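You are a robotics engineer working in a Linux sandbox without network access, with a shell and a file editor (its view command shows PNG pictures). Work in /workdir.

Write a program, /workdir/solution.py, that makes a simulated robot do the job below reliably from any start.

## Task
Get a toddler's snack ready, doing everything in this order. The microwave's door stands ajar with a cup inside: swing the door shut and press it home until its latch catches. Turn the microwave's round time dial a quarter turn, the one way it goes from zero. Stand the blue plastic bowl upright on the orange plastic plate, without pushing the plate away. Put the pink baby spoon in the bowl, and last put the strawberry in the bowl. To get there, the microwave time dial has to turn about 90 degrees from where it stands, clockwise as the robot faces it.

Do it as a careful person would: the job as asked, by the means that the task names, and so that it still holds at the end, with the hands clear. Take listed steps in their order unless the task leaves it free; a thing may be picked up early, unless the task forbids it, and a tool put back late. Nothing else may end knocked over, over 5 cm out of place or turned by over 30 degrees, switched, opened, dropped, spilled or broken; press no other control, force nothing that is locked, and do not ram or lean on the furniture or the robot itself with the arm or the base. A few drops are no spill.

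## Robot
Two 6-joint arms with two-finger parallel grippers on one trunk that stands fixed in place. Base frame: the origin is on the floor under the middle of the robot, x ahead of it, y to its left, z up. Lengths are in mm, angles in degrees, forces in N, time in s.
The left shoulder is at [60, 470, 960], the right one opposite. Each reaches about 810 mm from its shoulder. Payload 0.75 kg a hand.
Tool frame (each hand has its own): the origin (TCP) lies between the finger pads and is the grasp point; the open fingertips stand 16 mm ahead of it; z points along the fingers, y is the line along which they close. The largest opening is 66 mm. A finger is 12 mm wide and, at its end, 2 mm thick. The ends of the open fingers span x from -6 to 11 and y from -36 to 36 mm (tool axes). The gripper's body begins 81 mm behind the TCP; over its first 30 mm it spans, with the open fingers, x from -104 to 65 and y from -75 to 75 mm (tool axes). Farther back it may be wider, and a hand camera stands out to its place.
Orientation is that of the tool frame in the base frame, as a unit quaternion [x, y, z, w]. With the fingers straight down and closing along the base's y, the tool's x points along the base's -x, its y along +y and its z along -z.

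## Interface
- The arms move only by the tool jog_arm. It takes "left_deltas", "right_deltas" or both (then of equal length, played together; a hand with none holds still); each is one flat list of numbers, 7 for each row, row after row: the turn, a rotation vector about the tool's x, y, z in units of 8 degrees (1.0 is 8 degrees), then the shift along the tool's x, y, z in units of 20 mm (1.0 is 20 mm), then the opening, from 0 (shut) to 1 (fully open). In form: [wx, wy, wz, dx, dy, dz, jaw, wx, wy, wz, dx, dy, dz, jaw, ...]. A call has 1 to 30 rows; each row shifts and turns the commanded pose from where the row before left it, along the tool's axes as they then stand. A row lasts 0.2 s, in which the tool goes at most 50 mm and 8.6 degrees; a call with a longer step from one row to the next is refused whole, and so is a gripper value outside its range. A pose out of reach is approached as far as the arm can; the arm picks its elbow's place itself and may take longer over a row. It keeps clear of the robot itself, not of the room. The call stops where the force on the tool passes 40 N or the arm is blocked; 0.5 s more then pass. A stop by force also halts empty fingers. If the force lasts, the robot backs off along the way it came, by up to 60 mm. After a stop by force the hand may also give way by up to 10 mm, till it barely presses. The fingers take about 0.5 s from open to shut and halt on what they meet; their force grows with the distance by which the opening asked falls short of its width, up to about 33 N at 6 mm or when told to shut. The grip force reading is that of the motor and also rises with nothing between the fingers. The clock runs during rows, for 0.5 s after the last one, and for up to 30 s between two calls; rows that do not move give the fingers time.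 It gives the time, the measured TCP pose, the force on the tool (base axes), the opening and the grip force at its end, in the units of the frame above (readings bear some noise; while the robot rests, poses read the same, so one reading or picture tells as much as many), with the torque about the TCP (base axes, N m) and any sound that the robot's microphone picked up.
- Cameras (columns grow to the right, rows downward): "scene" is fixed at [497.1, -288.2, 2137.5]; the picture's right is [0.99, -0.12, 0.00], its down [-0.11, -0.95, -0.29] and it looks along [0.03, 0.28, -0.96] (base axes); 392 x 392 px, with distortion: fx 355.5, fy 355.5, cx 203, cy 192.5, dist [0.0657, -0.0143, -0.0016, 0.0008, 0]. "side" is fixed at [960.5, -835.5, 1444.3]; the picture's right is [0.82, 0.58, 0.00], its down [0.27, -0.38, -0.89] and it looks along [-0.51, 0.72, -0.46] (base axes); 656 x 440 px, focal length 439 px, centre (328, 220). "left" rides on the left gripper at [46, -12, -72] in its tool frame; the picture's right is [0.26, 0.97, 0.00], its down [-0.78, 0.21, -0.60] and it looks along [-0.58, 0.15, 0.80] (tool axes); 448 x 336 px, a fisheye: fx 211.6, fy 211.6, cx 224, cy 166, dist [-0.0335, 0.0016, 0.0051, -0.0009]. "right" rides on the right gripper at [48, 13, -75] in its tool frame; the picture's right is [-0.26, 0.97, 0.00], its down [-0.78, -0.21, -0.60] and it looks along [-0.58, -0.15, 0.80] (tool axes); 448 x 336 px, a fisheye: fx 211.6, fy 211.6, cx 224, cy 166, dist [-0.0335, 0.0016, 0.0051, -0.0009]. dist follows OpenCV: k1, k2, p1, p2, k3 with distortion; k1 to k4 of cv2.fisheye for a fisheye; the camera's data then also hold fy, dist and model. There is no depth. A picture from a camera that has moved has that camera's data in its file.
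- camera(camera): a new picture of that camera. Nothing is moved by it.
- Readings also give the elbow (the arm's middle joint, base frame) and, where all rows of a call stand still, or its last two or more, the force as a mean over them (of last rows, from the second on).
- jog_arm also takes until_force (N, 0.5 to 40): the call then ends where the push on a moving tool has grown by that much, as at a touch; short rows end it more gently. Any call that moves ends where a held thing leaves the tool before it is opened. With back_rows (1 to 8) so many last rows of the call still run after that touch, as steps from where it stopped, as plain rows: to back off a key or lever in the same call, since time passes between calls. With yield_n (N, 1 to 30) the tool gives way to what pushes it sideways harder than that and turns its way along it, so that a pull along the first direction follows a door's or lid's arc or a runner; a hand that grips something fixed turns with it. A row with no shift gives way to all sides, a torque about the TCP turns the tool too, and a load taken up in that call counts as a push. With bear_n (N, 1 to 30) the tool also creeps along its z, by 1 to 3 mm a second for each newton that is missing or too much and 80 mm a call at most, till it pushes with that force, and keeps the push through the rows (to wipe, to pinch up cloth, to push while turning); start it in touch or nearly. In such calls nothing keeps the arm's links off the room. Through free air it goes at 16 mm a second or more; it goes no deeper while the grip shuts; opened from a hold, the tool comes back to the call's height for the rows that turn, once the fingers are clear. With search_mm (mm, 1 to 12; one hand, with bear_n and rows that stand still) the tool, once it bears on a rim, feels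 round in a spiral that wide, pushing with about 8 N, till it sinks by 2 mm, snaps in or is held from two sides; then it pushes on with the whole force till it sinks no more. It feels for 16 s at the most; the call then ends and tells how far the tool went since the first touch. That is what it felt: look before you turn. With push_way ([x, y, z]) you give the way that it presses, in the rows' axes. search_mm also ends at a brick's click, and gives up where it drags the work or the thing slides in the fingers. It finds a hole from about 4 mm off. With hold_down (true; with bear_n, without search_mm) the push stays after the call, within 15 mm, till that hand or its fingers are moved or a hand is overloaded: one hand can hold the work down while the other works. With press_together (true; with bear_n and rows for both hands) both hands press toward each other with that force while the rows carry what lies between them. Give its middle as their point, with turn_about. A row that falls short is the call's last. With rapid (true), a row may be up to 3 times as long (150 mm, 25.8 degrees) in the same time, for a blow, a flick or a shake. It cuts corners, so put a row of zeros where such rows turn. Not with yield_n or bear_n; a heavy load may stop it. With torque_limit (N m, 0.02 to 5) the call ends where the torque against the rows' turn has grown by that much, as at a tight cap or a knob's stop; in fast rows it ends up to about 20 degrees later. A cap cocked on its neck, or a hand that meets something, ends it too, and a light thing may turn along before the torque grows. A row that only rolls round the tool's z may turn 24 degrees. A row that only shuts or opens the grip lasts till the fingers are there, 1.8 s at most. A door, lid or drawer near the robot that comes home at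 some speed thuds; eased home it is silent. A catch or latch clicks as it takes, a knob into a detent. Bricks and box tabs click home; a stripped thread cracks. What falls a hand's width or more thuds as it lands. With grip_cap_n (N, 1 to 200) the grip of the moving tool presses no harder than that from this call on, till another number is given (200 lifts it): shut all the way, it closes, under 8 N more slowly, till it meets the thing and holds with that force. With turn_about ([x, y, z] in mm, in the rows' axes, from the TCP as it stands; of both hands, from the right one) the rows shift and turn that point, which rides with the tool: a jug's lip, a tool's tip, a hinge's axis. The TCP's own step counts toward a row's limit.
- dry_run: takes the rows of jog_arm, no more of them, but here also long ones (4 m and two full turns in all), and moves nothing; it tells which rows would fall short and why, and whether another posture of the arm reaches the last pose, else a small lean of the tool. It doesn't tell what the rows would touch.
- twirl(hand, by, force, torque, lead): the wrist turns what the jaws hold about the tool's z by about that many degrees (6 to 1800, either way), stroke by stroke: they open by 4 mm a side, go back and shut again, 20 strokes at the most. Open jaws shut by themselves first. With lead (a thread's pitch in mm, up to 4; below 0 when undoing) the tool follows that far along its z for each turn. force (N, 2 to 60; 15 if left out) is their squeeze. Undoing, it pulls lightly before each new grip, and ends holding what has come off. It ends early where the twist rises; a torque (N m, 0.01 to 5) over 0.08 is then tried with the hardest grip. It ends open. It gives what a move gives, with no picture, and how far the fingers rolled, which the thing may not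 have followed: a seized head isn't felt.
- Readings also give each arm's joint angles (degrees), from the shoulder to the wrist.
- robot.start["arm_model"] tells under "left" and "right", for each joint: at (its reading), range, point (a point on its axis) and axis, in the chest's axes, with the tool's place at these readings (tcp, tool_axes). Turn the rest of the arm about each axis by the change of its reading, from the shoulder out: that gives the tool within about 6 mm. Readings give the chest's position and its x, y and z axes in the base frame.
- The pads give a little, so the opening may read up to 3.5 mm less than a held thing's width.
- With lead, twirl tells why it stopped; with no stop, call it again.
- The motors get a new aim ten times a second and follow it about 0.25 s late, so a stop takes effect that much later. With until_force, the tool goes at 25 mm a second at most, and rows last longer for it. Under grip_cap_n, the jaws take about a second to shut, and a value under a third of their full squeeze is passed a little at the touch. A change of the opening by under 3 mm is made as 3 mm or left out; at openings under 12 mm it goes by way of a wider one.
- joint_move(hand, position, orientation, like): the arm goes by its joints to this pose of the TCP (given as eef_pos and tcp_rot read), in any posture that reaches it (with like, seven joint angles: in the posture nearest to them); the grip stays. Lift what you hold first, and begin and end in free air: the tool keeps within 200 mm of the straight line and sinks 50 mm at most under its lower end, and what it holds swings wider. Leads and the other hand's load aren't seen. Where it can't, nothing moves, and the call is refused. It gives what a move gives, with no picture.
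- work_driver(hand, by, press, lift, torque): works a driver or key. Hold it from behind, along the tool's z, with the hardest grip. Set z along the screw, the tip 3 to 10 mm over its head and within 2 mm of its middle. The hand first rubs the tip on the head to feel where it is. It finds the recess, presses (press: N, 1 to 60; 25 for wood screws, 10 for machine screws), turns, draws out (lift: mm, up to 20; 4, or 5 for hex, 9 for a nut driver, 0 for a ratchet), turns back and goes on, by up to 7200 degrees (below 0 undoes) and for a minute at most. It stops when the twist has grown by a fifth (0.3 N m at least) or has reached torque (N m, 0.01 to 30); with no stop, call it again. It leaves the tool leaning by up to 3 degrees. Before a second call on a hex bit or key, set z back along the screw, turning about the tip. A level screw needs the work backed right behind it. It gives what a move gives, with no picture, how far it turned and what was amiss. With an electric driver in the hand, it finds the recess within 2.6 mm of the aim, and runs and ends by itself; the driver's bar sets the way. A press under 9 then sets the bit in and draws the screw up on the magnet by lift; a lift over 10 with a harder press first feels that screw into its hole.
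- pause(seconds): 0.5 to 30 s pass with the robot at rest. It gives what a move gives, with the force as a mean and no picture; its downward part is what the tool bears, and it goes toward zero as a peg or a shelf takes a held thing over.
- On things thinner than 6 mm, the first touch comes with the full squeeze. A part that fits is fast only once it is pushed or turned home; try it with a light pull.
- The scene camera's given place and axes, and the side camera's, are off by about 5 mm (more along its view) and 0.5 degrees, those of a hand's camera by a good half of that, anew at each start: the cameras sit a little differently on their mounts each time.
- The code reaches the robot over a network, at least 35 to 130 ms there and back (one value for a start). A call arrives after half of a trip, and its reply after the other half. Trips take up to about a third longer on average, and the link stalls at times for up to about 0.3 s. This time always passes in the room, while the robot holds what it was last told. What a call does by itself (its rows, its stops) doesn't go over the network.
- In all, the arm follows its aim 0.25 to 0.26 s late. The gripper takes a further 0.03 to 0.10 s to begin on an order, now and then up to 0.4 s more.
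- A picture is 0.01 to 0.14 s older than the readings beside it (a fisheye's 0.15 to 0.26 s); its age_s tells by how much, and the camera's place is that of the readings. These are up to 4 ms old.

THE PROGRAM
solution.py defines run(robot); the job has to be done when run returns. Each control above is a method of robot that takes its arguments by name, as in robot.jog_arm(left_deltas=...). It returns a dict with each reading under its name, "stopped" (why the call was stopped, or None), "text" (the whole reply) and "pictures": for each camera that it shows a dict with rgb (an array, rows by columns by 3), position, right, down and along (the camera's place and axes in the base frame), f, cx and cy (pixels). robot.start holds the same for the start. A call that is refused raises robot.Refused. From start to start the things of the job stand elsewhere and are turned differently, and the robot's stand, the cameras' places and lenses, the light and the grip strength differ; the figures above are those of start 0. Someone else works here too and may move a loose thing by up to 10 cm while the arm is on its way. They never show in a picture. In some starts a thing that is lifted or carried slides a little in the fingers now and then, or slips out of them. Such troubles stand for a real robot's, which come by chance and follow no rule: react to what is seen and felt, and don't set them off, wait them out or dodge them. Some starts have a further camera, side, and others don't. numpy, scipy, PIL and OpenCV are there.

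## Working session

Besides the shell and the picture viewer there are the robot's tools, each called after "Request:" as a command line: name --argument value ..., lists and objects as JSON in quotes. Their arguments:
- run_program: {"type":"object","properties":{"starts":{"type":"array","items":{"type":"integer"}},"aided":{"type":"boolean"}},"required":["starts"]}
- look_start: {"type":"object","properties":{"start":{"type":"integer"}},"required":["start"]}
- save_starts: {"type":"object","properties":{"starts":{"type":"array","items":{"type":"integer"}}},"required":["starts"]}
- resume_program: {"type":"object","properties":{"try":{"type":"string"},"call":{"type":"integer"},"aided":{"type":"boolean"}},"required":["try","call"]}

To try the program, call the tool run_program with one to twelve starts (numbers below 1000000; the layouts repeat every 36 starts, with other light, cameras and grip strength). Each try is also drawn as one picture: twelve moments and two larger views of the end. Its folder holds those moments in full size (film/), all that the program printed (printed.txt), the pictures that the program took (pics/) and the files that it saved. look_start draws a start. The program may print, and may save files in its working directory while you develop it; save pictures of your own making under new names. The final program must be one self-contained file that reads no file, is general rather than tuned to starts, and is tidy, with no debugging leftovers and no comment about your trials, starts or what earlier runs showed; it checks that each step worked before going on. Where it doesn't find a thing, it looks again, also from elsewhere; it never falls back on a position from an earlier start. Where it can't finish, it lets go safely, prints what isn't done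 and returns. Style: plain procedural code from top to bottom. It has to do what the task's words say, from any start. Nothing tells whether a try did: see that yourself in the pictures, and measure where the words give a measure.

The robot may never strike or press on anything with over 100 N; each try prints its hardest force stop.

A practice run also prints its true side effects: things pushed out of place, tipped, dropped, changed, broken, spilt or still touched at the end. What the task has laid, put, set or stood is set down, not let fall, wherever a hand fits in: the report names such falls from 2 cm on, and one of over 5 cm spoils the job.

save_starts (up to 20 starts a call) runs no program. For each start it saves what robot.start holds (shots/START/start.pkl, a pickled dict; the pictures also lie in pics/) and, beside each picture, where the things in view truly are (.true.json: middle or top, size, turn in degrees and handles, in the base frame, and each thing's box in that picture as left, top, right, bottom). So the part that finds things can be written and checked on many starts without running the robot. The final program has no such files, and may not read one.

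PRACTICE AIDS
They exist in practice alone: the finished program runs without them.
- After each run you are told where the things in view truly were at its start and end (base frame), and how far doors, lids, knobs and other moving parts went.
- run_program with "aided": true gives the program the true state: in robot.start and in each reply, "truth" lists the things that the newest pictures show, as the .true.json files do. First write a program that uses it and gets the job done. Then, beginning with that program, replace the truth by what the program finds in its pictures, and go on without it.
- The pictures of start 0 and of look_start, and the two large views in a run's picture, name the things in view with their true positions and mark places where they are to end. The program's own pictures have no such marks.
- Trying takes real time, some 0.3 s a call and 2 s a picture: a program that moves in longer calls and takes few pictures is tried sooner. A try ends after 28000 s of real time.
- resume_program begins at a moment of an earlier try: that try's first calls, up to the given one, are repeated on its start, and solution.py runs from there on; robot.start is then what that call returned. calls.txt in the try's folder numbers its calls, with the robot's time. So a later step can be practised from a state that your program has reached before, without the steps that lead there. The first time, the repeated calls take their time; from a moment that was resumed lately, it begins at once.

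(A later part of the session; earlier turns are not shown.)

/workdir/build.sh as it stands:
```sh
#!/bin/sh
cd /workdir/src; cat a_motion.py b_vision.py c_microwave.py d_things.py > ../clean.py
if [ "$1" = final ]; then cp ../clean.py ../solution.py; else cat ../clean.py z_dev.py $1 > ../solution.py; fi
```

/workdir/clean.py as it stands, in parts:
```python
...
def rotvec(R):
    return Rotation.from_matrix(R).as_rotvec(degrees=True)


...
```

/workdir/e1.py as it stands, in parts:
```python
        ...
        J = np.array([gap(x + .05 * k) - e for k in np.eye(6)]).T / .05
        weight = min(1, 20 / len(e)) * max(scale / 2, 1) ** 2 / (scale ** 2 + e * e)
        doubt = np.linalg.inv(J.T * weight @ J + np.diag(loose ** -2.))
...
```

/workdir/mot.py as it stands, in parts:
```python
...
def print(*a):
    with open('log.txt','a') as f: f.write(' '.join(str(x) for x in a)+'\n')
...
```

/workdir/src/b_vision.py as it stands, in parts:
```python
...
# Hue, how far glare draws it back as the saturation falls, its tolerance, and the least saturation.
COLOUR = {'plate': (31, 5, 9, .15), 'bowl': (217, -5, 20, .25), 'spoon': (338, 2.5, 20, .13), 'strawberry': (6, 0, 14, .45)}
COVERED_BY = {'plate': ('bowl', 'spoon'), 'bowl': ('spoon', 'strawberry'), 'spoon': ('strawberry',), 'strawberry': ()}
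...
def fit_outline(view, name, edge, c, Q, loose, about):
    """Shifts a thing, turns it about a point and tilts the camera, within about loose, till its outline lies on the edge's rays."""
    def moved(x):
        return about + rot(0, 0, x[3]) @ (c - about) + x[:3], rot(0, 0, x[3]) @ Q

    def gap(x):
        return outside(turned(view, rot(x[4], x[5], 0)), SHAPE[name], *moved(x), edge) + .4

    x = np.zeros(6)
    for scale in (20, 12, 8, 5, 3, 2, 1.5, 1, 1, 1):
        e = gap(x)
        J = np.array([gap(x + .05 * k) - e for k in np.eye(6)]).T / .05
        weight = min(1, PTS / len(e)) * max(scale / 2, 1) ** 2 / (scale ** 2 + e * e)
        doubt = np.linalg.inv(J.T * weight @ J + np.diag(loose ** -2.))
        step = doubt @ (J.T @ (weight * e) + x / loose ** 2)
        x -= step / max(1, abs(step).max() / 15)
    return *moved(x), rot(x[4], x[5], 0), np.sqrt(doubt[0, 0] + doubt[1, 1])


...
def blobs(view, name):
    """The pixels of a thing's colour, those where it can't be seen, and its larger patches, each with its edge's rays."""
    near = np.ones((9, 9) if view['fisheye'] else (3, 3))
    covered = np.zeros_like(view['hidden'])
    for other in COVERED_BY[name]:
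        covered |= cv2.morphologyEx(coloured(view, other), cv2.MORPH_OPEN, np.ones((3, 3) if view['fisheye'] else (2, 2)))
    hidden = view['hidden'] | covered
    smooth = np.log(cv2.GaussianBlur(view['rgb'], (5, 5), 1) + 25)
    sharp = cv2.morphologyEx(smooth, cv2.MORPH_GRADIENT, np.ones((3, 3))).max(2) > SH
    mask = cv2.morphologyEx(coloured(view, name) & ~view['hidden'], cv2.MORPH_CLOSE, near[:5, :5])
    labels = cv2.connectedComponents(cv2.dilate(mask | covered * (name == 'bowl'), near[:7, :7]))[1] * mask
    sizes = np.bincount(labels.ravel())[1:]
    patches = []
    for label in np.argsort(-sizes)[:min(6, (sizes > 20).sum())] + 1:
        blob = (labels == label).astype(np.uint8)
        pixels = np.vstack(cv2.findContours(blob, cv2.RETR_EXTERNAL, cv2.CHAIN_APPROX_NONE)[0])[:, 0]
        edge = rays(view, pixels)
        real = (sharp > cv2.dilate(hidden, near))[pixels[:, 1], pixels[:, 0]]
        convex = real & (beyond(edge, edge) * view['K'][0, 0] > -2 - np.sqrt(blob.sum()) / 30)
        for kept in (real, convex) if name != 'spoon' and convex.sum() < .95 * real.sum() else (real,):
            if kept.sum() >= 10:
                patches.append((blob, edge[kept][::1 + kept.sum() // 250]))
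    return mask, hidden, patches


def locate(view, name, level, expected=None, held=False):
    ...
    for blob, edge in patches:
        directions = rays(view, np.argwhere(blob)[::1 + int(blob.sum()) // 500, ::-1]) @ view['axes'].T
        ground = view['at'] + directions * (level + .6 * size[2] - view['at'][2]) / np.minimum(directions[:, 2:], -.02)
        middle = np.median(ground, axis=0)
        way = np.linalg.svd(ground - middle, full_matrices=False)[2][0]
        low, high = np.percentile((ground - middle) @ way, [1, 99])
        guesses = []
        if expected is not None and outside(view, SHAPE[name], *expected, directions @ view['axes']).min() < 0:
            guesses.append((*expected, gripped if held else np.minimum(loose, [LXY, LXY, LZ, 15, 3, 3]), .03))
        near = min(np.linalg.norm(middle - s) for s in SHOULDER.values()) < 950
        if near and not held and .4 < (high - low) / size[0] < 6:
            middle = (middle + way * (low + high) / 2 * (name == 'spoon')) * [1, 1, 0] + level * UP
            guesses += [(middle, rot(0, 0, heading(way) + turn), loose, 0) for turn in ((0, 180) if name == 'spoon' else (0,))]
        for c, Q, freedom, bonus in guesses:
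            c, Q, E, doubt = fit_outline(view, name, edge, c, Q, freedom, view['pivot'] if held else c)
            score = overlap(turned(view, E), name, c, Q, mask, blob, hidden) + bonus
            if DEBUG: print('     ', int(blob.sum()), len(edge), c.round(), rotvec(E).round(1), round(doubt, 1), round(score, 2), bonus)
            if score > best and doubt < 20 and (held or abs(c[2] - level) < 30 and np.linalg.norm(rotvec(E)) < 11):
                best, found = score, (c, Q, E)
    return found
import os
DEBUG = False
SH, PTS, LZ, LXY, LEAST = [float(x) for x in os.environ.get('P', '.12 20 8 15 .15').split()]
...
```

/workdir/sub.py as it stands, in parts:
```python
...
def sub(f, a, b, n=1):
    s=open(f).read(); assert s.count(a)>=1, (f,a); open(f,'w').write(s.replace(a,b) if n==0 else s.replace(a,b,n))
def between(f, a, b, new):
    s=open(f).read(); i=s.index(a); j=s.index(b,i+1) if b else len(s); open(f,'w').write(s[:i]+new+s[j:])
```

```bash
cd /workdir; cat vt.py; cat sub.py; cat lg.sh; cat p1.py; cat t22.py; ls runs
```

```text
"""vt.py runs... : re-runs locate on saved views and compares with the truth"""
import sys,glob,pickle,clean
from vw import *
from multiprocessing import Pool
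np.set_printoptions(precision=0,suppress=True,linewidth=200)
def prep(v):
    v=dict(v)
    if v['rgb'].dtype==np.uint8:
        rgb=v['rgb'].astype(np.float32)+1
        grey = rgb[(rgb.min(2) > .7 * rgb.max(2)) & (rgb.min(2) > 25) & (rgb.max(2) < 235)]
        v['rgb']=rgb/np.median(grey / grey.mean(1)[:, None], axis=0)
        y,x=np.indices(rgb.shape[:2]); h=v['hidden']|np.uint8(v['fisheye']&(np.hypot(x-v['K'][0,2],y-v['K'][1,2])>1.03*v['K'][0,0])); h[[0,-1]]=h[:,[0,-1]]=1; v['hidden']=h
    v['rgb']=v['rgb'].astype(np.float32); return v
H={'bowl':23,'plate':11,'spoon':4,'strawberry':16.5}
def err(r,name,t):
    if not r or not t: return None
    return r[0]+r[1][:,2]*H[name]-t['centre']
def one(f):
    out=[]
    for rec in pickle.load(open(f,'rb')):
        v,name,level,exp,held,t,old,call=rec
        r=locate(prep(v),name,level,exp,held)
        out.append((f.split('/')[1].replace('_start',':'),call,name,'held' if held else 'hand' if v['fisheye'] else 'fixed',err(old,name,t),err(r,name,t),r and rotvec(r[2]), bool(old), bool(r)))
    return out
if __name__=='__main__':
    if ':' in sys.argv[1]:
        clean.DEBUG=True; ims=[]
        for a in sys.argv[1:]:
            run,start,calls=a.split(':')
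            for rec in load(run,start):
                if str(rec[-1]) in calls.split(','):
                    print(a,rec[-1],rec[1],rec[2],rec[5] and rec[5]['centre']); v=prep(rec[0]); ims.append(draw((v,*rec[1:]),locate(v,*rec[1:5])))
        sheet(ims)
    else:
        R=sum(Pool(2).map(one,[f for r in sys.argv[1:] for f in sorted(glob.glob(f'runs/{r}_*/views.pkl'))]),[])
        pickle.dump(R,open('vt.pkl','wb'))
        for name in H:
            for kind in ('fixed','hand','held'):
                S=[r for r in R if r[2]==name and r[3]==kind]
                if S: print(name,kind,len(S),*[f'| none {sum(not r[k+3] for r in S)} xy '+str(np.percentile([np.hypot(*r[k][:2]) for r in S if r[k] is not None] or [0],[50,90,100])) for k in (4,5)])
        for r in R:
            if not r[8] or r[5] is not None and np.hypot(*r[5][:2])>(16 if r[3]!='fixed' else 26): print(*r[:7])
A,B,C,D,Z='src/a_motion.py','src/b_vision.py','src/c_microwave.py','src/d_things.py','src/z_dev.py'
def sub(f, a, b, n=1):
    s=open(f).read(); assert s.count(a)>=1, (f,a); open(f,'w').write(s.replace(a,b) if n==0 else s.replace(a,b,n))
def between(f, a, b, new):
    s=open(f).read(); i=s.index(a); j=s.index(b,i+1) if b else len(s); open(f,'w').write(s[:i]+new+s[j:])
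#!/bin/sh
# lg.sh run start from_call to_call [all]
awk -v a=$3 -v b=$4 -v all=$5 '{ if (match($0,/^ +(\.|locate|jaw|panel|!!|before release|after release) [0-9]+/)) { n=split(substr($0,RSTART,RLENGTH),t," "); c=t[n] } if (c>=a && c<=b && (all!="" || $1!=".")) print }' runs/$1_start$2/log.txt | sed -e 's/array//g; s/  */ /g; s/\[ /[/g; s/(the readings are from.*//; s/the force on the tool passed its limit//' | cut -c1-${W:-200}
import pickle,json,glob,os,time,sys
import numpy as np
from clean import *
np.set_printoptions(precision=0,suppress=True,linewidth=200)
N={'plastic bowl':'bowl','plastic plate':'plate','baby spoon':'spoon','strawberry':'strawberry'}
def ax(R): return f't{np.degrees(np.arccos(-R[2, 2])):.0f}/{heading(R[:, 2]):.0f}'
def layout(n):
    T={}
    for f in glob.glob(f'shots/{n}/pics/*.true.json'):
        for t in json.load(open(f))['things']:
            if 'centre' in t: T[t['name']]=t
    place.clear(); state.update(counter=915,dial=np.array(T['microwave time dial']['centre'])+[7,0,0])
    for k,v in N.items(): place[v]=(np.array([*T[k]['centre'][:2],915.]),rot(0,0,T[k]['yaw']+90))
    state.update(failed=[],reading={h+k:v for h in HANDS for k,v in (('_tcp_rot',[0,1,0,0]),('_eef_pos',SHOULDER[h]+[215,0,200]))})
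def simulate():
    out=''
    for name in('bowl','spoon','strawberry'):
        out+=' | '
        for k in range(4):
            pl=plan_pick(name)
            if not pl: out+='NONE'; break
            hand,hold,(p,R)=pl
            w=plan_put(hand,name,hold)
            out+=f"{hand[0]} x{hold[0][0]:.0f} {ax(hold[1])} {ax(R)} d{np.linalg.norm(wrist(hand,p,R)):.0f}>{ax(w[0][1])} d{np.linalg.norm(wrist(hand,*w[0])):.0f} "+('' if w[2] else f'RELAY{w[1][0][:2]} ')
            out+=f' z{w[1][0][2]-place["bowl"][0][2]:.0f}' if name=='strawberry' and w[2] else ''
            c,Q=w[1]; T=rot(0,0,heading(Q[:,0]))
            if name=='spoon' and w[2]: note(name,place['bowl'][0]+T@[-30,0,33],T@rot(0,28,0))
            else: note(name,c,T)
            if w[2]: break
    return out
if __name__=='__main__':
  for n in [int(a) for a in sys.argv[1:]] or sorted(int(x) for x in os.listdir('shots')):
    if not os.path.exists(f'shots/{n}/start.pkl'): continue
    layout(n); t=time.time(); print(n,simulate(),round(time.time()-t,1))
"""plate looks with the bowl in hand, against the truth in the hand's frame"""
from vt import *
rng=np.random.default_rng(0)
def cases():
    out=[]
    for f in sorted(glob.glob('runs/0*/views.pkl')):
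        if f[5:8]<'008': continue
        V=pickle.load(open(f,'rb')); last=None; n=0
        for rec in V:
            if rec[4] and rec[1]=='bowl' and rec[5] and rec[6]: last=rec
            if rec[1]=='plate' and rec[0]['fisheye'] and rec[5] and last and rec[-1]-last[-1]<=1 and rec[5]['centre'][2]<928:
                e=last[6][0]+last[6][1][:,2]*23-last[5]['centre']
                n+=1
                if np.linalg.norm(e)<22 and not ('010_start0' in f and 100<rec[-1]<400): out.append((f[5:].split('/')[0],rec,np.array([*rec[5]['centre'][:2],915])+e))
    return out
def run(a):
    tag,rec,true=a; v=prep(rec[0]); E=[]; rng=np.random.default_rng(rec[-1])
    for k in range(4):
        exp=true+rng.normal(0,1,3)*[7,7,4]
        r=locate(v,'plate',exp[2],(exp,np.eye(3)))
        E.append(r[0]-true if r else np.full(3,99))
    return tag,rec[-1],np.array(E)
if __name__=='__main__':
    R=Pool(2).map(run,cases()); E=np.vstack([r[2] for r in R])
    print(len(R),'xy',np.percentile(np.hypot(*E[:,:2].T),[50,75,90,100]),'z',np.percentile(abs(E[:,2]),[50,75,90,100]))
    for r in R:
        if np.hypot(*r[2][:,:2].T).max()>11: print(r[0],r[1],*r[2])
003_start0
004_start0
005_start15
005_start3
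006_start0
006_start15
006_start3
007_start14
007_start24
007_start3
008_start15
008_start3
009_start0
009_start1
009_start24
009_start26
009_start29
009_start6
010_start0
010_start1
010_start24
010_start26
010_start29
010_start6
```

```bash
cd /workdir; cat > /tmp/ed.py <<'EOF'
from sub import *
between(B,"import os\nDEBUG",None,"")
sub(B,"            if DEBUG: print('     ', int(blob.sum()), len(edge), c.round(), rotvec(E).round(1), round(doubt, 1), round(score, 2), bonus)\n","")
sub(B,"min(1, PTS / len(e))","min(1, 20 / len(e))")
sub(B,".max(2) > SH",".max(2) > .15")
sub(B,"[LXY, LXY, LZ, 15, 3, 3]","[15, 15, 8, 15, 3, 3]")
sub(B,"'plate': (31, 5, 9, .15)","'plate': (31, 5, 9, .09)")
EOF
PYTHONPATH=. python3 /tmp/ed.py; ./build.sh; tail -5 src/b_vision.py; time python3 vt.py 008 009 010
```

```text
            c, Q, E, doubt = fit_outline(view, name, edge, c, Q, freedom, view['pivot'] if held else c)
            score = overlap(turned(view, E), name, c, Q, mask, blob, hidden) + bonus
            if score > best and doubt < 20 and (held or abs(c[2] - level) < 30 and np.linalg.norm(rotvec(E)) < 11):
                best, found = score, (c, Q, E)
    return found
bowl fixed 85 | none 0 xy [11. 24. 37.] | none 0 xy [11. 24. 37.]
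bowl hand 153 | none 7 xy [ 6. 14. 39.] | none 0 xy [ 5.  9. 14.]
bowl held 83 | none 0 xy [ 6. 11. 60.] | none 0 xy [ 5.  9. 17.]
plate fixed 86 | none 4 xy [ 9. 23. 36.] | none 0 xy [10. 23. 36.]
plate hand 57 | none 19 xy [ 8. 30. 50.] | none 0 xy [ 4. 11. 28.]
spoon fixed 54 | none 0 xy [11. 26. 37.] | none 0 xy [11. 26. 37.]
spoon hand 62 | none 6 xy [ 4.  7. 14.] | none 0 xy [ 4.  8. 12.]
spoon held 20 | none 2 xy [ 7. 12. 22.] | none 2 xy [ 8. 12. 22.]
strawberry fixed 45 | none 0 xy [ 9. 26. 37.] | none 0 xy [ 9. 26. 37.]
strawberry hand 33 | none 0 xy [ 5.  8. 12.] | none 0 xy [ 5.  8. 12.]
010:0 125 plate fixed [ -3. -29.   7.] [ -3. -29.   7.] [-0.  0.  0.]
010:0 125 bowl fixed [ -7. -28.   6.] [ -7. -28.   6.] [ 0. -0.  0.]
010:0 126 spoon fixed [ -7. -28.   6.] [ -7. -28.   6.] [0. 0. 0.]
010:0 126 strawberry fixed [ -3. -29.   7.] [ -3. -29.   7.] [0. 0. 0.]
010:0 229 plate fixed [ -3. -27.   7.] [ -3. -27.   7.] [-0.  0.  0.]
010:0 229 bowl fixed [ -7. -26.   7.] [ -7. -26.   7.] [ 0. -0.  0.]
010:0 230 spoon fixed [ -6. -26.   7.] [ -6. -27.   7.] [0. 0. 0.]
010:0 230 strawberry fixed [ -3. -27.   7.] [ -3. -27.   7.] [0. 0. 0.]
010:0 382 plate fixed [ -4. -29.   6.] [ -4. -29.   6.] [-0.  0.  0.]
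010:0 382 bowl fixed [ -7. -29.   6.] [ -7. -29.   6.] [ 0. -0.  0.]
010:0 383 spoon fixed [ -7. -28.   6.] [ -7. -28.   6.] [0. 0. 0.]
010:0 383 strawberry fixed [ -4. -29.   6.] [ -4. -29.   6.] [0. 0. 0.]
010:0 487 plate fixed [ -3. -27.   6.] [ -3. -27.   6.] [-0.  0.  0.]
010:0 487 bowl fixed [ -8. -26.   6.] [ -8. -26.   6.] [ 0. -0.  0.]
010:0 488 spoon fixed [ -7. -25.   6.] [ -7. -25.   6.] [-0. -0.  0.]
010:0 488 strawberry fixed [ -4. -27.   5.] [ -4. -27.   5.] [0. 0. 0.]
010:0 568 plate hand [ -7. -35. -29.] [ -0. -28. -26.] [ 4. -5.  0.]
010:0 588 plate fixed [ -8. -35. -28.] [ -8. -35. -28.] [-0. -0.  0.]
010:0 588 bowl fixed [-10. -36. -28.] [-10. -36. -28.] [ 0. -0.  0.]
010:0 589 spoon fixed [-12. -35. -28.] [-12. -35. -28.] [0. 0. 0.]
010:0 589 strawberry fixed [ -9. -36. -29.] [ -9. -36. -29.] [0. 0. 0.]
010:1 127 bowl held [ 12. -15.  -9.] [ 10. -14.  -8.] [2. 2. 0.]
010:29 347 spoon held [ -7. -21.  -8.] [ -7. -21.  -8.] [ -1. -10.   0.]
010:29 409 spoon held None None None
010:29 412 spoon held None None None
real	0m38.276s
user	1m10.951s
sys	0m1.445s
```

```bash
cd /workdir; W=190 ./lg.sh 010 0 55 330 | head -120
```

```text
 jaw 56 0 w 10.9 grip 15.5
 jaw 58 30 w 29.0 grip 0.0
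 jaw 68 66 w 66.0 grip 0.1
 panel 69 (([759.7, 243.3, 1036.8]), ([0.5, 1.8, 0.8])) 1.3
 dial 87 Tdial=88.6
# turn_dial [] True call 69 t 105.6
 locate 71 plate fixed (([623.8, 84. , 922.3]), 3, ([-0., 0., 0.])) Tplate=[623.0, 79.0, 926.0] yaw -69.0 tilt 0 z[915.0, 937.0] 0.0
 locate 71 bowl fixed (([729.3, -214.6, 921.9]), -161, ([-0., 0., 0.])) Tbowl=[732.0, -220.0, 938.0] yaw 7.0 tilt 0 z[915.0, 961.0] 0.0
# served 0 off 317 shift [0. 0. 0.] counter 922 call 71 t 110.7
 locate 72 spoon fixed (([659.7, -404.2, 921.6]), 154, ([-0., 0., 0.])) Tspoon=[662.0, -410.0, 919.0] yaw 64.0 tilt 0 z[915.0, 923.0] 0.0
 locate 72 strawberry fixed (([590.3, 235. , 921.5]), 90, ([0., 0., 0.])) Tstrawberry=[590.0, 230.0, 931.0] yaw -90.0 tilt 0 z[915.0, 948.0] 0.0
 plan_pick bowl ('right', ([-51. , 9. , 27.5]), 'tilt 46 toward 67', ([689.6, -181.3, 949.4]), 'tilt 49 toward 32', 548) 0.3
 locate 74 bowl hand (([731.7, -226. , 915.1]), -161, ([-3.4, 1.1, 0. ])) Tbowl=[732.0, -220.0, 938.0] yaw 7.0 tilt 0 z[915.0, 961.0] 0.1
 plan_pick bowl ('right', ([-51. , 9. , 27.5]), 'tilt 46 toward 67', ([692.1, -192.7, 942.5]), 'tilt 49 toward 32', 544) 0.3
 locate 76 bowl hand (([733.2, -225.2, 915.5]), -161, ([-3.2, 1.1, 0. ])) Tbowl=[732.0, -220.0, 938.0] yaw 7.0 tilt 0 z[915.0, 961.0] 0.1
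 plan_pick bowl ('right', ([-51. , 9. , 27.5]), 'tilt 46 toward 67', ([693.6, -191.9, 943. ]), 'tilt 49 toward 32', 546) 0.3
 locate 78 bowl hand (([734.4, -225. , 915.7]), -161, ([-3.6, 1.7, 0. ])) Tbowl=[732.0, -220.0, 938.0] yaw 7.0 tilt 0 z[915.0, 961.0] 0.0
 plan_pick bowl ('right', ([-51. , 9. , 27.5]), 'tilt 46 toward 67', ([694.7, -191.7, 943.1]), 'tilt 49 toward 32', 547) 0.3
 jaw 89 0 w 5.3 grip 33.1
# pick ['bowl'] True call 90 t 135.7
 plan_put bowl (([558. , 82.6, 944. ]), 'tilt 53 toward 57', 'thing', ([-14.8, 0. , 13.3]), ([0., -14., 0.]), 'goal', 587)
 locate 96 bowl hand held (([598.8, 56.1, 969.4]), 0, ([-4.2, 9.9, 0. ])) Tbowl=[586.0, 57.0, 996.0] yaw 48.0 tilt 25 z[939.0, 1052.0] 0.0
 hold bowl 5.3 [-52.1 9.2 25.6] [-3.3 10.2 -8.7] 
 locate 96 plate hand (([619.9, 50.3, 921.2]), 3, ([-7.1, -2.2, 0. ])) Tplate=[623.0, 79.0, 926.0] yaw -69.0 tilt 0 z[915.0, 937.0] 0.1
 plan_put bowl (([599.3, -256.6, 946.8]), 'tilt 39 toward 23', 'thing', ([629.7, -300. , 921.2]), ([0., 0., 0.]), 'relay', 472)
 locate 103 bowl hand held (([630.4, -299.1, 941.5]), -45, ([-1.5, 2. , 0. ])) Tbowl=[629.0, -297.0, 965.0] yaw -8.0 tilt 2 z[939.0, 991.0] 0.0
 hold bowl 5.0 [-51.2 9. 26.1] [-2.5 0.3 -1.2] 
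 plan_put bowl (([599.8, -257.4, 947.3]), 'tilt 37 toward 21', 'thing', ([629.7, -300. , 921.2]), ([0., 0., 0.]), 'relay', 481)
 before release 115 Tbowl=[630.0, -296.0, 940.0] yaw -8.0 tilt 4 z[913.0, 967.0] Tplate=[623.0, 79.0, 926.0] yaw -69.0 tilt 0 z[915.0, 937.0]
 jaw 116 26 w 26.1 grip 0.0
 after release 122 Tbowl=[629.0, -297.0, 938.0] yaw -8.0 tilt 0 z[915.0, 961.0] Tplate=[623.0, 79.0, 926.0] yaw -69.0 tilt 0 z[915.0, 937.0]
 locate 125 plate fixed (([620.2, 50.4, 922. ]), 3, ([-0., 0., 0.])) Tplate=[623.0, 79.0, 926.0] yaw -69.0 tilt 0 z[915.0, 937.0] 0.0
 locate 125 bowl fixed (([622.2, -324.9, 921.4]), -45, ([0., -0., 0.])) Tbowl=[629.0, -297.0, 938.0] yaw -8.0 tilt 0 z[915.0, 961.0] 0.1
# served 0 off 375 shift [-3.8 -33.6 -0.3] counter 921 call 125 t 180.0
 locate 126 spoon fixed (([655.5, -437.5, 921.3]), 154, ([0., 0., 0.])) Tspoon=[662.0, -410.0, 919.0] yaw 64.0 tilt 0 z[915.0, 923.0] 0.1
 locate 126 strawberry fixed (([586.7, 201.4, 921.1]), 90, ([0., 0., 0.])) Tstrawberry=[590.0, 230.0, 931.0] yaw -90.0 tilt 0 z[915.0, 948.0] 0.0
 plan_pick bowl ('right', ([-51. , 9. , 27.5]), 'tilt 46 toward 67', ([592.5, -282.4, 948.9]), 'tilt 46 toward 22', 434) 0.3
 locate 128 bowl hand (([630.7, -301.9, 915.7]), -45, ([-3.2, 0.2, 0. ])) Tbowl=[629.0, -297.0, 938.0] yaw -8.0 tilt 0 z[915.0, 961.0] 0.1
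 plan_pick bowl ('right', ([-51. , 9. , 27.5]), 'tilt 46 toward 67', ([601. , -259.5, 943.2]), 'tilt 46 toward 22', 447) 0.3
 locate 130 bowl hand (([630. , -300.9, 916.1]), -45, ([-3.1, 0.1, 0. ])) Tbowl=[629.0, -297.0, 938.0] yaw -8.0 tilt 0 z[915.0, 961.0] 0.1
 plan_pick bowl ('right', ([-51. , 9. , 27.5]), 'tilt 46 toward 67', ([600.3, -258.4, 943.6]), 'tilt 46 toward 22', 447) 0.3
 locate 132 bowl hand (([630.3, -300.5, 915.7]), -45, ([-3.3, 1. , 0. ])) Tbowl=[629.0, -297.0, 938.0] yaw -8.0 tilt 0 z[915.0, 961.0] 0.1
 plan_pick bowl ('right', ([-51. , 9. , 27.5]), 'tilt 46 toward 67', ([600.6, -258.1, 943.1]), 'tilt 46 toward 22', 447) 0.3
 jaw 143 0 w 4.6 grip 33.5
# pick ['bowl'] True call 144 t 204.1
 plan_put bowl (([557.4, 83.7, 944. ]), 'tilt 53 toward 57', 'thing', ([-14.8, 0. , 13.3]), ([0., -14., 0.]), 'goal', 587)
 locate 150 bowl hand held (([597.2, 55.5, 967.8]), 0, ([-2.1, 9.1, 0. ])) Tbowl=[586.0, 57.0, 993.0] yaw 50.0 tilt 25 z[938.0, 1049.0] 0.0
 hold bowl 4.6 [-51.8 9.1 27.4] [-1.4 9.2 -7.1] 
 locate 150 plate hand (([620.5, 53.2, 921.6]), 3, ([-6.6, -2.2, 0. ])) Tplate=[623.0, 79.0, 926.0] yaw -69.0 tilt 0 z[915.0, 937.0] 0.1
 plan_put bowl (([599.5, -236.9, 949. ]), 'tilt 42 toward 24', 'thing', ([629.7, -280. , 921.6]), ([0., 0., 0.]), 'relay', 472)
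 locate 157 bowl hand held (([630.4, -280.2, 940. ]), -45, ([-0.6, 1.7, 0. ])) Tbowl=[629.0, -279.0, 964.0] yaw -6.0 tilt 3 z[938.0, 991.0] 0.0
 hold bowl 4.6 [-51.4 9.1 29.3] [-1.7 0.8 -0.9] 
 plan_put bowl (([599.7, -237.2, 951. ]), 'tilt 40 toward 23', 'thing', ([629.7, -280. , 921.6]), ([0., 0., 0.]), 'relay', 480)
 before release 169 Tbowl=[629.0, -277.0, 940.0] yaw -6.0 tilt 5 z[912.0, 968.0] Tplate=[623.0, 79.0, 926.0] yaw -69.0 tilt 0 z[915.0, 937.0]
 jaw 170 26 w 26.4 grip 0.1
 after release 176 Tbowl=[628.0, -278.0, 938.0] yaw -8.0 tilt 0 z[915.0, 961.0] Tplate=[623.0, 79.0, 926.0] yaw -69.0 tilt 0 z[915.0, 937.0]
 locate 179 plate fixed (([620.5, 53.2, 922.4]), 3, ([-0., 0., 0.])) Tplate=[623.0, 79.0, 926.0] yaw -69.0 tilt 0 z[915.0, 937.0] 0.0
 locate 179 bowl fixed (([622. , -303.3, 921.9]), -45, ([0., -0., 0.])) Tbowl=[628.0, -278.0, 938.0] yaw -8.0 tilt 0 z[915.0, 961.0] 0.1
# served 0 off 356 shift [-3.6 -30.8 0.1] counter 922 call 179 t 249.7
 locate 180 spoon fixed (([656. , -434.9, 921.8]), 154, ([0., 0., 0.])) Tspoon=[662.0, -410.0, 919.0] yaw 64.0 tilt 0 z[915.0, 923.0] 0.1
 locate 180 strawberry fixed (([586.7, 204.6, 921.5]), 90, ([0., 0., 0.])) Tstrawberry=[590.0, 230.0, 931.0] yaw -90.0 tilt 0 z[915.0, 948.0] 0.0
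 plan_pick bowl ('right', ([-51. , 9. , 27.5]), 'tilt 46 toward 67', ([592.3, -260.8, 949.4]), 'tilt 46 toward 22', 441) 0.3
 locate 182 bowl hand (([629.4, -282.3, 915.7]), -45, ([-3. , 0.1, 0. ])) Tbowl=[628.0, -278.0, 938.0] yaw -8.0 tilt 0 z[915.0, 961.0] 0.1
 plan_pick bowl ('right', ([-51. , 9. , 27.5]), 'tilt 46 toward 67', ([599.7, -239.9, 943.2]), 'tilt 46 toward 22', 453) 0.3
 locate 184 bowl hand (([628.8, -281.5, 916. ]), -45, ([-3. , 0.3, 0. ])) Tbowl=[628.0, -278.0, 938.0] yaw -8.0 tilt 0 z[915.0, 961.0] 0.1
 plan_pick bowl ('right', ([-51. , 9. , 27.5]), 'tilt 46 toward 67', ([599.1, -239. , 943.5]), 'tilt 46 toward 22', 453) 0.3
 locate 186 bowl hand (([629.1, -281.4, 915.5]), -45, ([-3.5, 0.9, 0. ])) Tbowl=[628.0, -278.0, 938.0] yaw -8.0 tilt 0 z[915.0, 961.0] 0.1
 plan_pick bowl ('right', ([-51. , 9. , 27.5]), 'tilt 46 toward 67', ([599.4, -239. , 942.9]), 'tilt 46 toward 22', 453) 0.3
 jaw 194 0 w 5.3 grip 33.0
# pick ['bowl'] True call 195 t 270.9
 plan_put bowl (([556.7, 84. , 943.8]), 'tilt 53 toward 57', 'thing', ([-14.8, 0. , 13.3]), ([0., -14., 0.]), 'goal', 587)
 locate 201 bowl hand held (([596.3, 59.4, 969. ]), 0, ([-6.4, 9.1, 0. ])) Tbowl=[585.0, 60.0, 994.0] yaw 51.0 tilt 26 z[937.0, 1050.0] 0.0
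 hold bowl 5.0 [-51.6 9.1 25.5] [-5.2 9.7 -10.4] 
 locate 201 plate hand (([620.2, 52.2, 921.4]), 3, ([-7.2, -2.2, 0. ])) Tplate=[623.0, 79.0, 926.0] yaw -69.0 tilt 0 z[915.0, 937.0] 0.1
 plan_put bowl (([599.6, -257.1, 947. ]), 'tilt 38 toward 19', 'thing', ([629.7, -300. , 921.4]), ([0., 0., 0.]), 'relay', 479)
 locate 208 bowl hand held (([629.4, -301.7, 946.6]), -45, ([-1. , -4.8, 0. ])) Tbowl=[628.0, -300.0, 964.0] yaw -8.0 tilt 4 z[937.0, 991.0] 0.1
 hold bowl 5.0 [-52. 9.2 19.8] [2.7 -4.1 -0.7] 
 plan_put bowl (([599.4, -276.7, 941.3]), 'tilt 42 toward 16', 'thing', ([629.7, -320. , 921.4]), ([0., 0., 0.]), 'relay', 455)
 before release 219 Tbowl=[630.0, -317.0, 942.0] yaw -8.0 tilt 8 z[908.0, 976.0] Tplate=[623.0, 79.0, 926.0] yaw -69.0 tilt 0 z[915.0, 937.0]
 jaw 220 26 w 25.7 grip 0.0
 after release 226 Tbowl=[626.0, -316.0, 938.0] yaw -8.0 tilt 0 z[915.0, 961.0] Tplate=[623.0, 79.0, 926.0] yaw -69.0 tilt 0 z[915.0, 937.0]
 locate 229 plate fixed (([620.2, 52.3, 922.2]), 3, ([-0., 0., 0.])) Tplate=[623.0, 79.0, 926.0] yaw -69.0 tilt 0 z[915.0, 937.0] 0.0
 locate 229 bowl fixed (([618.7, -342.3, 921.7]), -45, ([0., -0., 0.])) Tbowl=[626.0, -316.0, 938.0] yaw -8.0 tilt 0 z[915.0, 961.0] 0.0
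# served 0 off 395 shift [-3.8 -31.8 -0.1] counter 921 call 229 t 314.9
 locate 230 spoon fixed (([655.9, -436.5, 921.6]), 155, ([0., 0., 0.])) Tspoon=[662.0, -410.0, 919.0] yaw 64.0 tilt 0 z[915.0, 923.0] 0.1
 locate 230 strawberry fixed (([586.7, 203.3, 921.2]), 90, ([0., 0., 0.])) Tstrawberry=[590.0, 230.0, 931.0] yaw -90.0 tilt 0 z[915.0, 948.0] 0.0
 plan_pick bowl ('right', ([-51. , 9. , 27.5]), 'tilt 46 toward 67', ([589. , -299.8, 949.1]), 'tilt 46 toward 22', 426) 0.3
 locate 232 bowl hand (([627. , -321.2, 915.8]), -45, ([-3. , 0.1, 0. ])) Tbowl=[626.0, -316.0, 938.0] yaw -8.0 tilt 0 z[915.0, 961.0] 0.1
 plan_pick bowl ('right', ([-51. , 9. , 27.5]), 'tilt 46 toward 67', ([597.3, -278.8, 943.3]), 'tilt 46 toward 22', 437) 0.3
 locate 234 bowl hand (([626.2, -320.7, 915.8]), -45, ([-2.8, 0.4, 0. ])) Tbowl=[626.0, -316.0, 938.0] yaw -8.0 tilt 0 z[915.0, 961.0] 0.1
 plan_pick bowl ('right', ([-51. , 9. , 27.5]), 'tilt 46 toward 67', ([596.5, -278.2, 943.3]), 'tilt 46 toward 22', 437) 0.3
 locate 236 bowl hand (([627.5, -320.8, 914.7]), -45, ([-3.1, 1.1, 0. ])) Tbowl=[626.0, -316.0, 938.0] yaw -8.0 tilt 0 z[915.0, 961.0] 0.1
 plan_pick bowl ('right', ([-51. , 9. , 27.5]), 'tilt 46 toward 67', ([597.8, -278.4, 942.1]), 'tilt 46 toward 22', 438) 0.3
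 jaw 244 0 w 5.0 grip 32.6
# pick ['bowl'] True call 245 t 336.5
 plan_put bowl (([558. , 82.7, 943. ]), 'tilt 53 toward 57', 'thing', ([-14.8, 0. , 13.3]), ([0., -14., 0.]), 'goal', 586)
 locate 251 bowl hand held (([597. , 53.1, 964.4]), 0, ([-1.5, 9. , 0. ])) Tbowl=[586.0, 55.0, 990.0] yaw 49.0 tilt 24 z[935.0, 1045.0] 0.0
 hold bowl 5.0 [-51.4 9.1 26.3] [-0.9 9. -6. ] 
 locate 251 plate hand (([619.6, 55.6, 916.5]), 3, ([-4.4, -0.9, 0. ])) Tplate=[623.0, 79.0, 926.0] yaw -69.0 tilt 0 z[915.0, 937.0] 0.1
 plan_put bowl (([599.7, -237.2, 942.8]), 'tilt 42 toward 25', 'thing', ([629.7, -280. , 916.5]), ([0., 0., 0.]), 'relay', 468)
 locate 258 bowl hand held (([629.4, -280.9, 933.2]), -45, ([-0.3, 1.9, 0. ])) Tbowl=[628.0, -279.0, 957.0] yaw -6.0 tilt 3 z[931.0, 984.0] 0.0
 hold bowl 5.0 [-51.4 9.1 28.5] [-1.5 1.1 -0.9] 
 plan_put bowl (([599.8, -237.3, 945.1]), 'tilt 40 toward 24', 'thing', ([629.7, -280. , 916.5]), ([0., 0., 0.]), 'relay', 475)
 before release 269 Tbowl=[629.0, -277.0, 940.0] yaw -6.0 tilt 4 z[913.0, 968.0] Tplate=[623.0, 79.0, 926.0] yaw -69.0 tilt 0 z[915.0, 937.0]
 jaw 270 26 w 25.7 grip 0.0
 after release 276 Tbowl=[629.0, -278.0, 938.0] yaw -8.0 tilt 0 z[915.0, 961.0] Tplate=[623.0, 79.0, 926.0] yaw -69.0 tilt 0 z[915.0, 937.0]
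 locate 279 plate fixed (([619.3, 55.4, 917.3]), 3, ([-0., 0., 0.])) Tplate=[623.0, 79.0, 926.0] yaw -69.0 tilt 0 z[915.0, 937.0] 0.0
 locate 279 bowl fixed (([621.7, -301.1, 916.8]), -45, ([0., -0., 0.])) Tbowl=[629.0, -278.0, 938.0] yaw -8.0 tilt 0 z[915.0, 961.0] 0.0
# served 0 off 357 shift [-4.4 -28.5 -5. ] counter 917 call 279 t 380.8
 locate 280 spoon fixed (([655.1, -432.5, 916.7]), 154, ([0., 0., 0.])) Tspoon=[662.0, -410.0, 919.0] yaw 64.0 tilt 0 z[915.0, 923.0] 0.1
 locate 280 strawberry fixed (([586.2, 206.6, 916.3]), 90, ([0., 0., 0.])) Tstrawberry=[590.0, 230.0, 931.0] yaw -90.0 tilt 0 z[915.0, 948.0] 0.0
 plan_pick bowl ('right', ([-51. , 9. , 27.5]), 'tilt 46 toward 67', ([592. , -258.7, 944.3]), 'tilt 46 toward 22', 440) 0.3
 locate 282 bowl hand (([630.6, -282. , 916.1]), -45, ([-3.1, 0.5, 0. ])) Tbowl=[629.0, -278.0, 938.0] yaw -8.0 tilt 0 z[915.0, 961.0] 0.1
 plan_pick bowl ('right', ([-51. , 9. , 27.5]), 'tilt 46 toward 67', ([600.8, -239.5, 943.6]), 'tilt 46 toward 22', 454) 0.3
 locate 284 bowl hand (([629.4, -282.1, 915.7]), -45, ([-3. , 0.2, 0. ])) Tbowl=[629.0, -278.0, 938.0] yaw -8.0 tilt 0 z[915.0, 961.0] 0.1
 plan_pick bowl ('right', ([-51. , 9. , 27.5]), 'tilt 46 toward 67', ([599.7, -239.6, 943.2]), 'tilt 46 toward 22', 453) 0.3
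 locate 286 bowl hand (([629.8, -281.8, 915.4]), -45, ([-3.4, 0.8, 0. ])) Tbowl=[629.0, -278.0, 938.0] yaw -8.0 tilt 0 z[915.0, 961.0] 0.1
 plan_pick bowl ('right', ([-51. , 9. , 27.5]), 'tilt 46 toward 67', ([600.1, -239.3, 942.9]), 'tilt 46 toward 22', 453) 0.3
 jaw 295 0 w 5.0 grip 33.2
# pick ['bowl'] True call 296 t 403.0
```

```bash
cd /workdir; python3 p1.py 2>&1 | cut -c1-260
```

```text
0  | r x-51 t46/67 t49/32 d547>t46/37 d505 RELAY[560. -60.] l x-51 t46/-67 t53/-57 d544>t46/-37 d538  | r x8 t30/180 t30/-26 d533>t30/105 d550 RELAY[ 560. -400.] r x-50 t48/0 t48/-75 d533>t48/-15 d562 RELAY[560. -60.] l x-50 t48/0 t48/-27 d554>t30/-30 d545  | 
1  | r x-51 t46/67 t46/22 d536>t46/37 d537  | r x-50 t48/0 t48/88 d548>t30/30 d542  | l x5 t52/0 t52/-30 d477>t64/-45 d566  z31 3.0
2  | r x-51 t46/67 t46/37 d552>t46/37 d505 RELAY[560. -60.] l x-51 t46/-67 t53/-57 d544>t46/-37 d519  | r x-20 t30/180 t30/59 d533>t30/105 d542 RELAY[ 560. -400.] r x-50 t48/0 t48/-75 d533>t48/-15 d562 RELAY[560. -60.] l x-50 t48/0 t48/-27 d554>t30/-30 d526  |
3  | r x-51 t46/67 t46/37 d426>t46/52 d546  | r x-50 t48/0 t48/52 d533>t36/45 d532  | l x4 t45/0 t45/-30 d432>t45/-45 d548  z23 3.3
4  | r x-51 t46/-67 t46/23 d407>t53/33 d571  | r x-50 t48/0 t48/76 d450>t42/45 d570  | l x3 t35/0 t35/-30 d486>t47/-30 d539  z23 3.1
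5  | r x-51 t46/-67 t46/23 d403>t46/23 d543  | r x8 t48/180 t48/-38 d545>t66/30 d542  | l x4 t45/0 t45/-30 d432>t45/-30 d550  z23 3.4
6  | r x-51 t22/0 t22/30 d529>t22/45 d537  | r x8 t30/180 t30/-54 d478>t54/30 d501  | l x4 t45/0 t45/-30 d432>t45/-45 d519 RELAY[510.   0.] r x3 t35/0 t35/45 d552>t35/30 d525  z19 4.4
7  | r x-51 t22/0 t22/45 d423>t29/45 d544  | r x8 t30/180 t30/-15 d542>t54/45 d543  | l x4 t45/0 t45/-30 d459>t57/-45 d546  z27 3.2
8  | r x-51 t46/67 t46/37 d454>t49/62 d545  | r x8 t40/180 t40/41 d497>t64/45 d560  | l x3 t35/0 t35/-15 d424>t35/-60 d550  z19 3.4
9  | l x-51 t46/-67 t53/-57 d557>t46/-37 d496  | r x8 t30/180 t30/-12 d454>t30/105 d556 RELAY[ 510. -120.] l x-50 t48/0 t48/-63 d553>t24/-30 d529  | l x3 t35/0 t35/-15 d424>t35/-60 d556  z19 5.1
10  | r x-51 t46/-67 t46/23 d410>t49/43 d539  | r x-50 t48/0 t48/-28 d448>t36/45 d537  | l x4 t45/0 t45/-30 d432>t45/-45 d541  z23 3.4
11  | r x-51 t37/-57 t37/18 d543>t37/33 d519 RELAY[545. -40.] l x-51 t46/-67 t46/-67 d547>t46/-37 d496  | r x-50 t40/0 t40/67 d437>t40/-15 d547 RELAY[510. -60.] l x-50 t48/0 t48/-15 d548>t24/-30 d530  | l x3 t35/0 t35/-15 d424>t35/-30 d544  z23 5.8
12  | r x-51 t22/0 t22/0 d449>t22/30 d547  | r x8 t30/180 t30/39 d505>t54/30 d514  | l x3 t35/0 t35/-45 d522>t35/-45 d512 RELAY[510.  60.] r x5 t52/0 t52/45 d542>t40/30 d523  z19 4.6
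13  | r x-51 t46/-67 t53/18 d554>t53/33 d553  | r x-50 t48/0 t48/-15 d389>t42/45 d553  | l x4 t45/0 t45/-30 d453>t45/-30 d553  z23 3.1
14  | r x-51 t46/-67 t46/23 d430>t49/43 d538  | r x8 t40/180 t40/53 d490>t64/45 d545  | l x4 t45/0 t45/-30 d432>t45/-45 d531  z23 3.6
15  | r x-51 t22/0 t22/15 d388>t22/45 d536  | r x8 t15/180 t15/76 d497>t39/30 d547  | r x5 t52/0 t52/45 d539>t40/30 d506  z19 3.6
16  | r x-51 t46/67 t46/22 d469>t46/52 d548  | r x8 t40/180 t40/-7 d494>t64/60 d548  | l x4 t45/0 t45/-30 d432>t45/-45 d536  z23 3.6
18  | r x-51 t46/67 t46/22 d523>t46/52 d543  | r x-50 t48/0 t48/38 d424>t36/45 d529  | l x3 t35/0 t35/-30 d466>t47/-45 d547  z23 3.5
19  | r x-51 t22/0 t22/0 d530>t22/15 d513  | r x8 t15/180 t15/-112 d546>t39/30 d518  | r x4 t45/0 t45/30 d567>t33/30 d502  z19 3.8
20  | r x-51 t22/0 t22/-15 d535>t22/15 d495  | r x8 t15/180 t15/133 d505>t39/30 d508  | r x5 t52/0 t52/45 d539>t40/30 d468  z19 3.9
21  | r x-51 t46/-67 t46/38 d488>t53/33 d556  | r x-50 t48/0 t48/-11 d327>t42/45 d558  | l x3 t35/0 t35/-15 d424>t35/-30 d539  z19 3.9
22  | r x-51 t46/67 t46/37 d552>t53/57 d571  | r x-50 t48/0 t48/-50 d515>t42/45 d571  | l x3 t35/0 t35/-15 d424>t47/-30 d544  z23 3.7
23  | r x-51 t46/67 t46/37 d430>t49/62 d549  | r x-50 t48/0 t48/-11 d438>t36/45 d554  | l x4 t45/0 t45/-30 d432>t45/-30 d543  z23 3.6
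24  | r x-51 t46/-67 t46/23 d398>t49/28 d545  | r x-50 t48/0 t48/23 d348>t36/45 d551  | l x4 t45/0 t45/-30 d432>t45/-30 d552  z23 3.5
25  | r x-51 t26/36 t26/36 d538>t26/51 d540 RELAY[545. -40.] l x-51 t46/-67 t46/-67 d547>t46/-37 d494  | r x-50 t40/0 t40/-69 d494>t40/-15 d547 RELAY[510. -60.] l x-50 t48/0 t48/-15 d548>t24/-30 d528  | l x3 t35/0 t35/-15 d424>t35/-30 d542  z23 5.8
26  | r x-51 t22/0 t22/30 d542>t29/60 d535  | r x8 t30/180 t30/-96 d485>t54/45 d526  | l x4 t45/0 t45/-30 d432>t45/-45 d541  z23 3.4
27  | r x-51 t46/-67 t46/23 d526>t49/28 d536  | r x8 t40/180 t40/-5 d433>t64/45 d551  | l x4 t45/0 t45/-30 d432>t45/-45 d547  z23 3.4
28  | r x-51 t46/-67 t46/23 d463>t46/38 d542  | r x8 t40/180 t40/-56 d493>t58/45 d550  | l x4 t45/0 t45/-30 d432>t45/-45 d552  z23 3.6
29  | r x-51 t46/-67 t46/23 d539>t53/33 d576  | r x-20 t48/180 t48/56 d576>t48/105 d550 RELAY[ 560. -400.] r x-50 t48/0 t48/-75 d533>t42/45 d575  | l x3 t35/0 t35/-30 d486>t47/-30 d548  z23 4.6
30  | r x-51 t22/0 t22/30 d432>t29/45 d533  | r x8 t30/180 t30/-19 d519>t54/30 d530  | l x3 t35/0 t35/-45 d522>t35/-45 d525 RELAY[510.  40.] r x5 t52/0 t52/45 d527>t40/30 d539  z19 4.3
32  | l x-51 t46/-67 t46/-67 d543>t46/-37 d477  | r x-50 t40/180 t40/26 d441>t40/120 d569 RELAY[ 510. -140.] l x-50 t48/0 t48/-60 d562>t24/-30 d511  | l x3 t35/0 t35/-15 d424>t35/-60 d537  z19 5.2
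33  | r x-51 t46/-67 t46/23 d426>t53/33 d566  | r x8 t48/180 t48/-58 d500>t48/105 d554 RELAY[510. -80.] l x-50 t40/0 t40/-75 d561>t16/-30 d542  | l x3 t35/0 t35/-15 d424>t35/-60 d537  z19 5.2
34  | r x-51 t46/67 t46/37 d550>t46/37 d505 RELAY[560. -60.] l x-51 t46/67 t53/-33 d543>t46/-23 d540  | r x-50 t48/0 t48/-43 d548>t48/-15 d562 RELAY[560. -60.] l x-50 t48/0 t48/-27 d554>t36/-30 d528  | l x4 t45/0 t45/-30 d453>t57/-30 d538  z23 4.8
35  | r x-51 t46/-67 t46/23 d455>t46/38 d543  | r x-50 t40/0 t40/31 d378>t34/45 d537  | l x3 t35/0 t35/-30 d466>t35/-30 d537  z19 3.3
```

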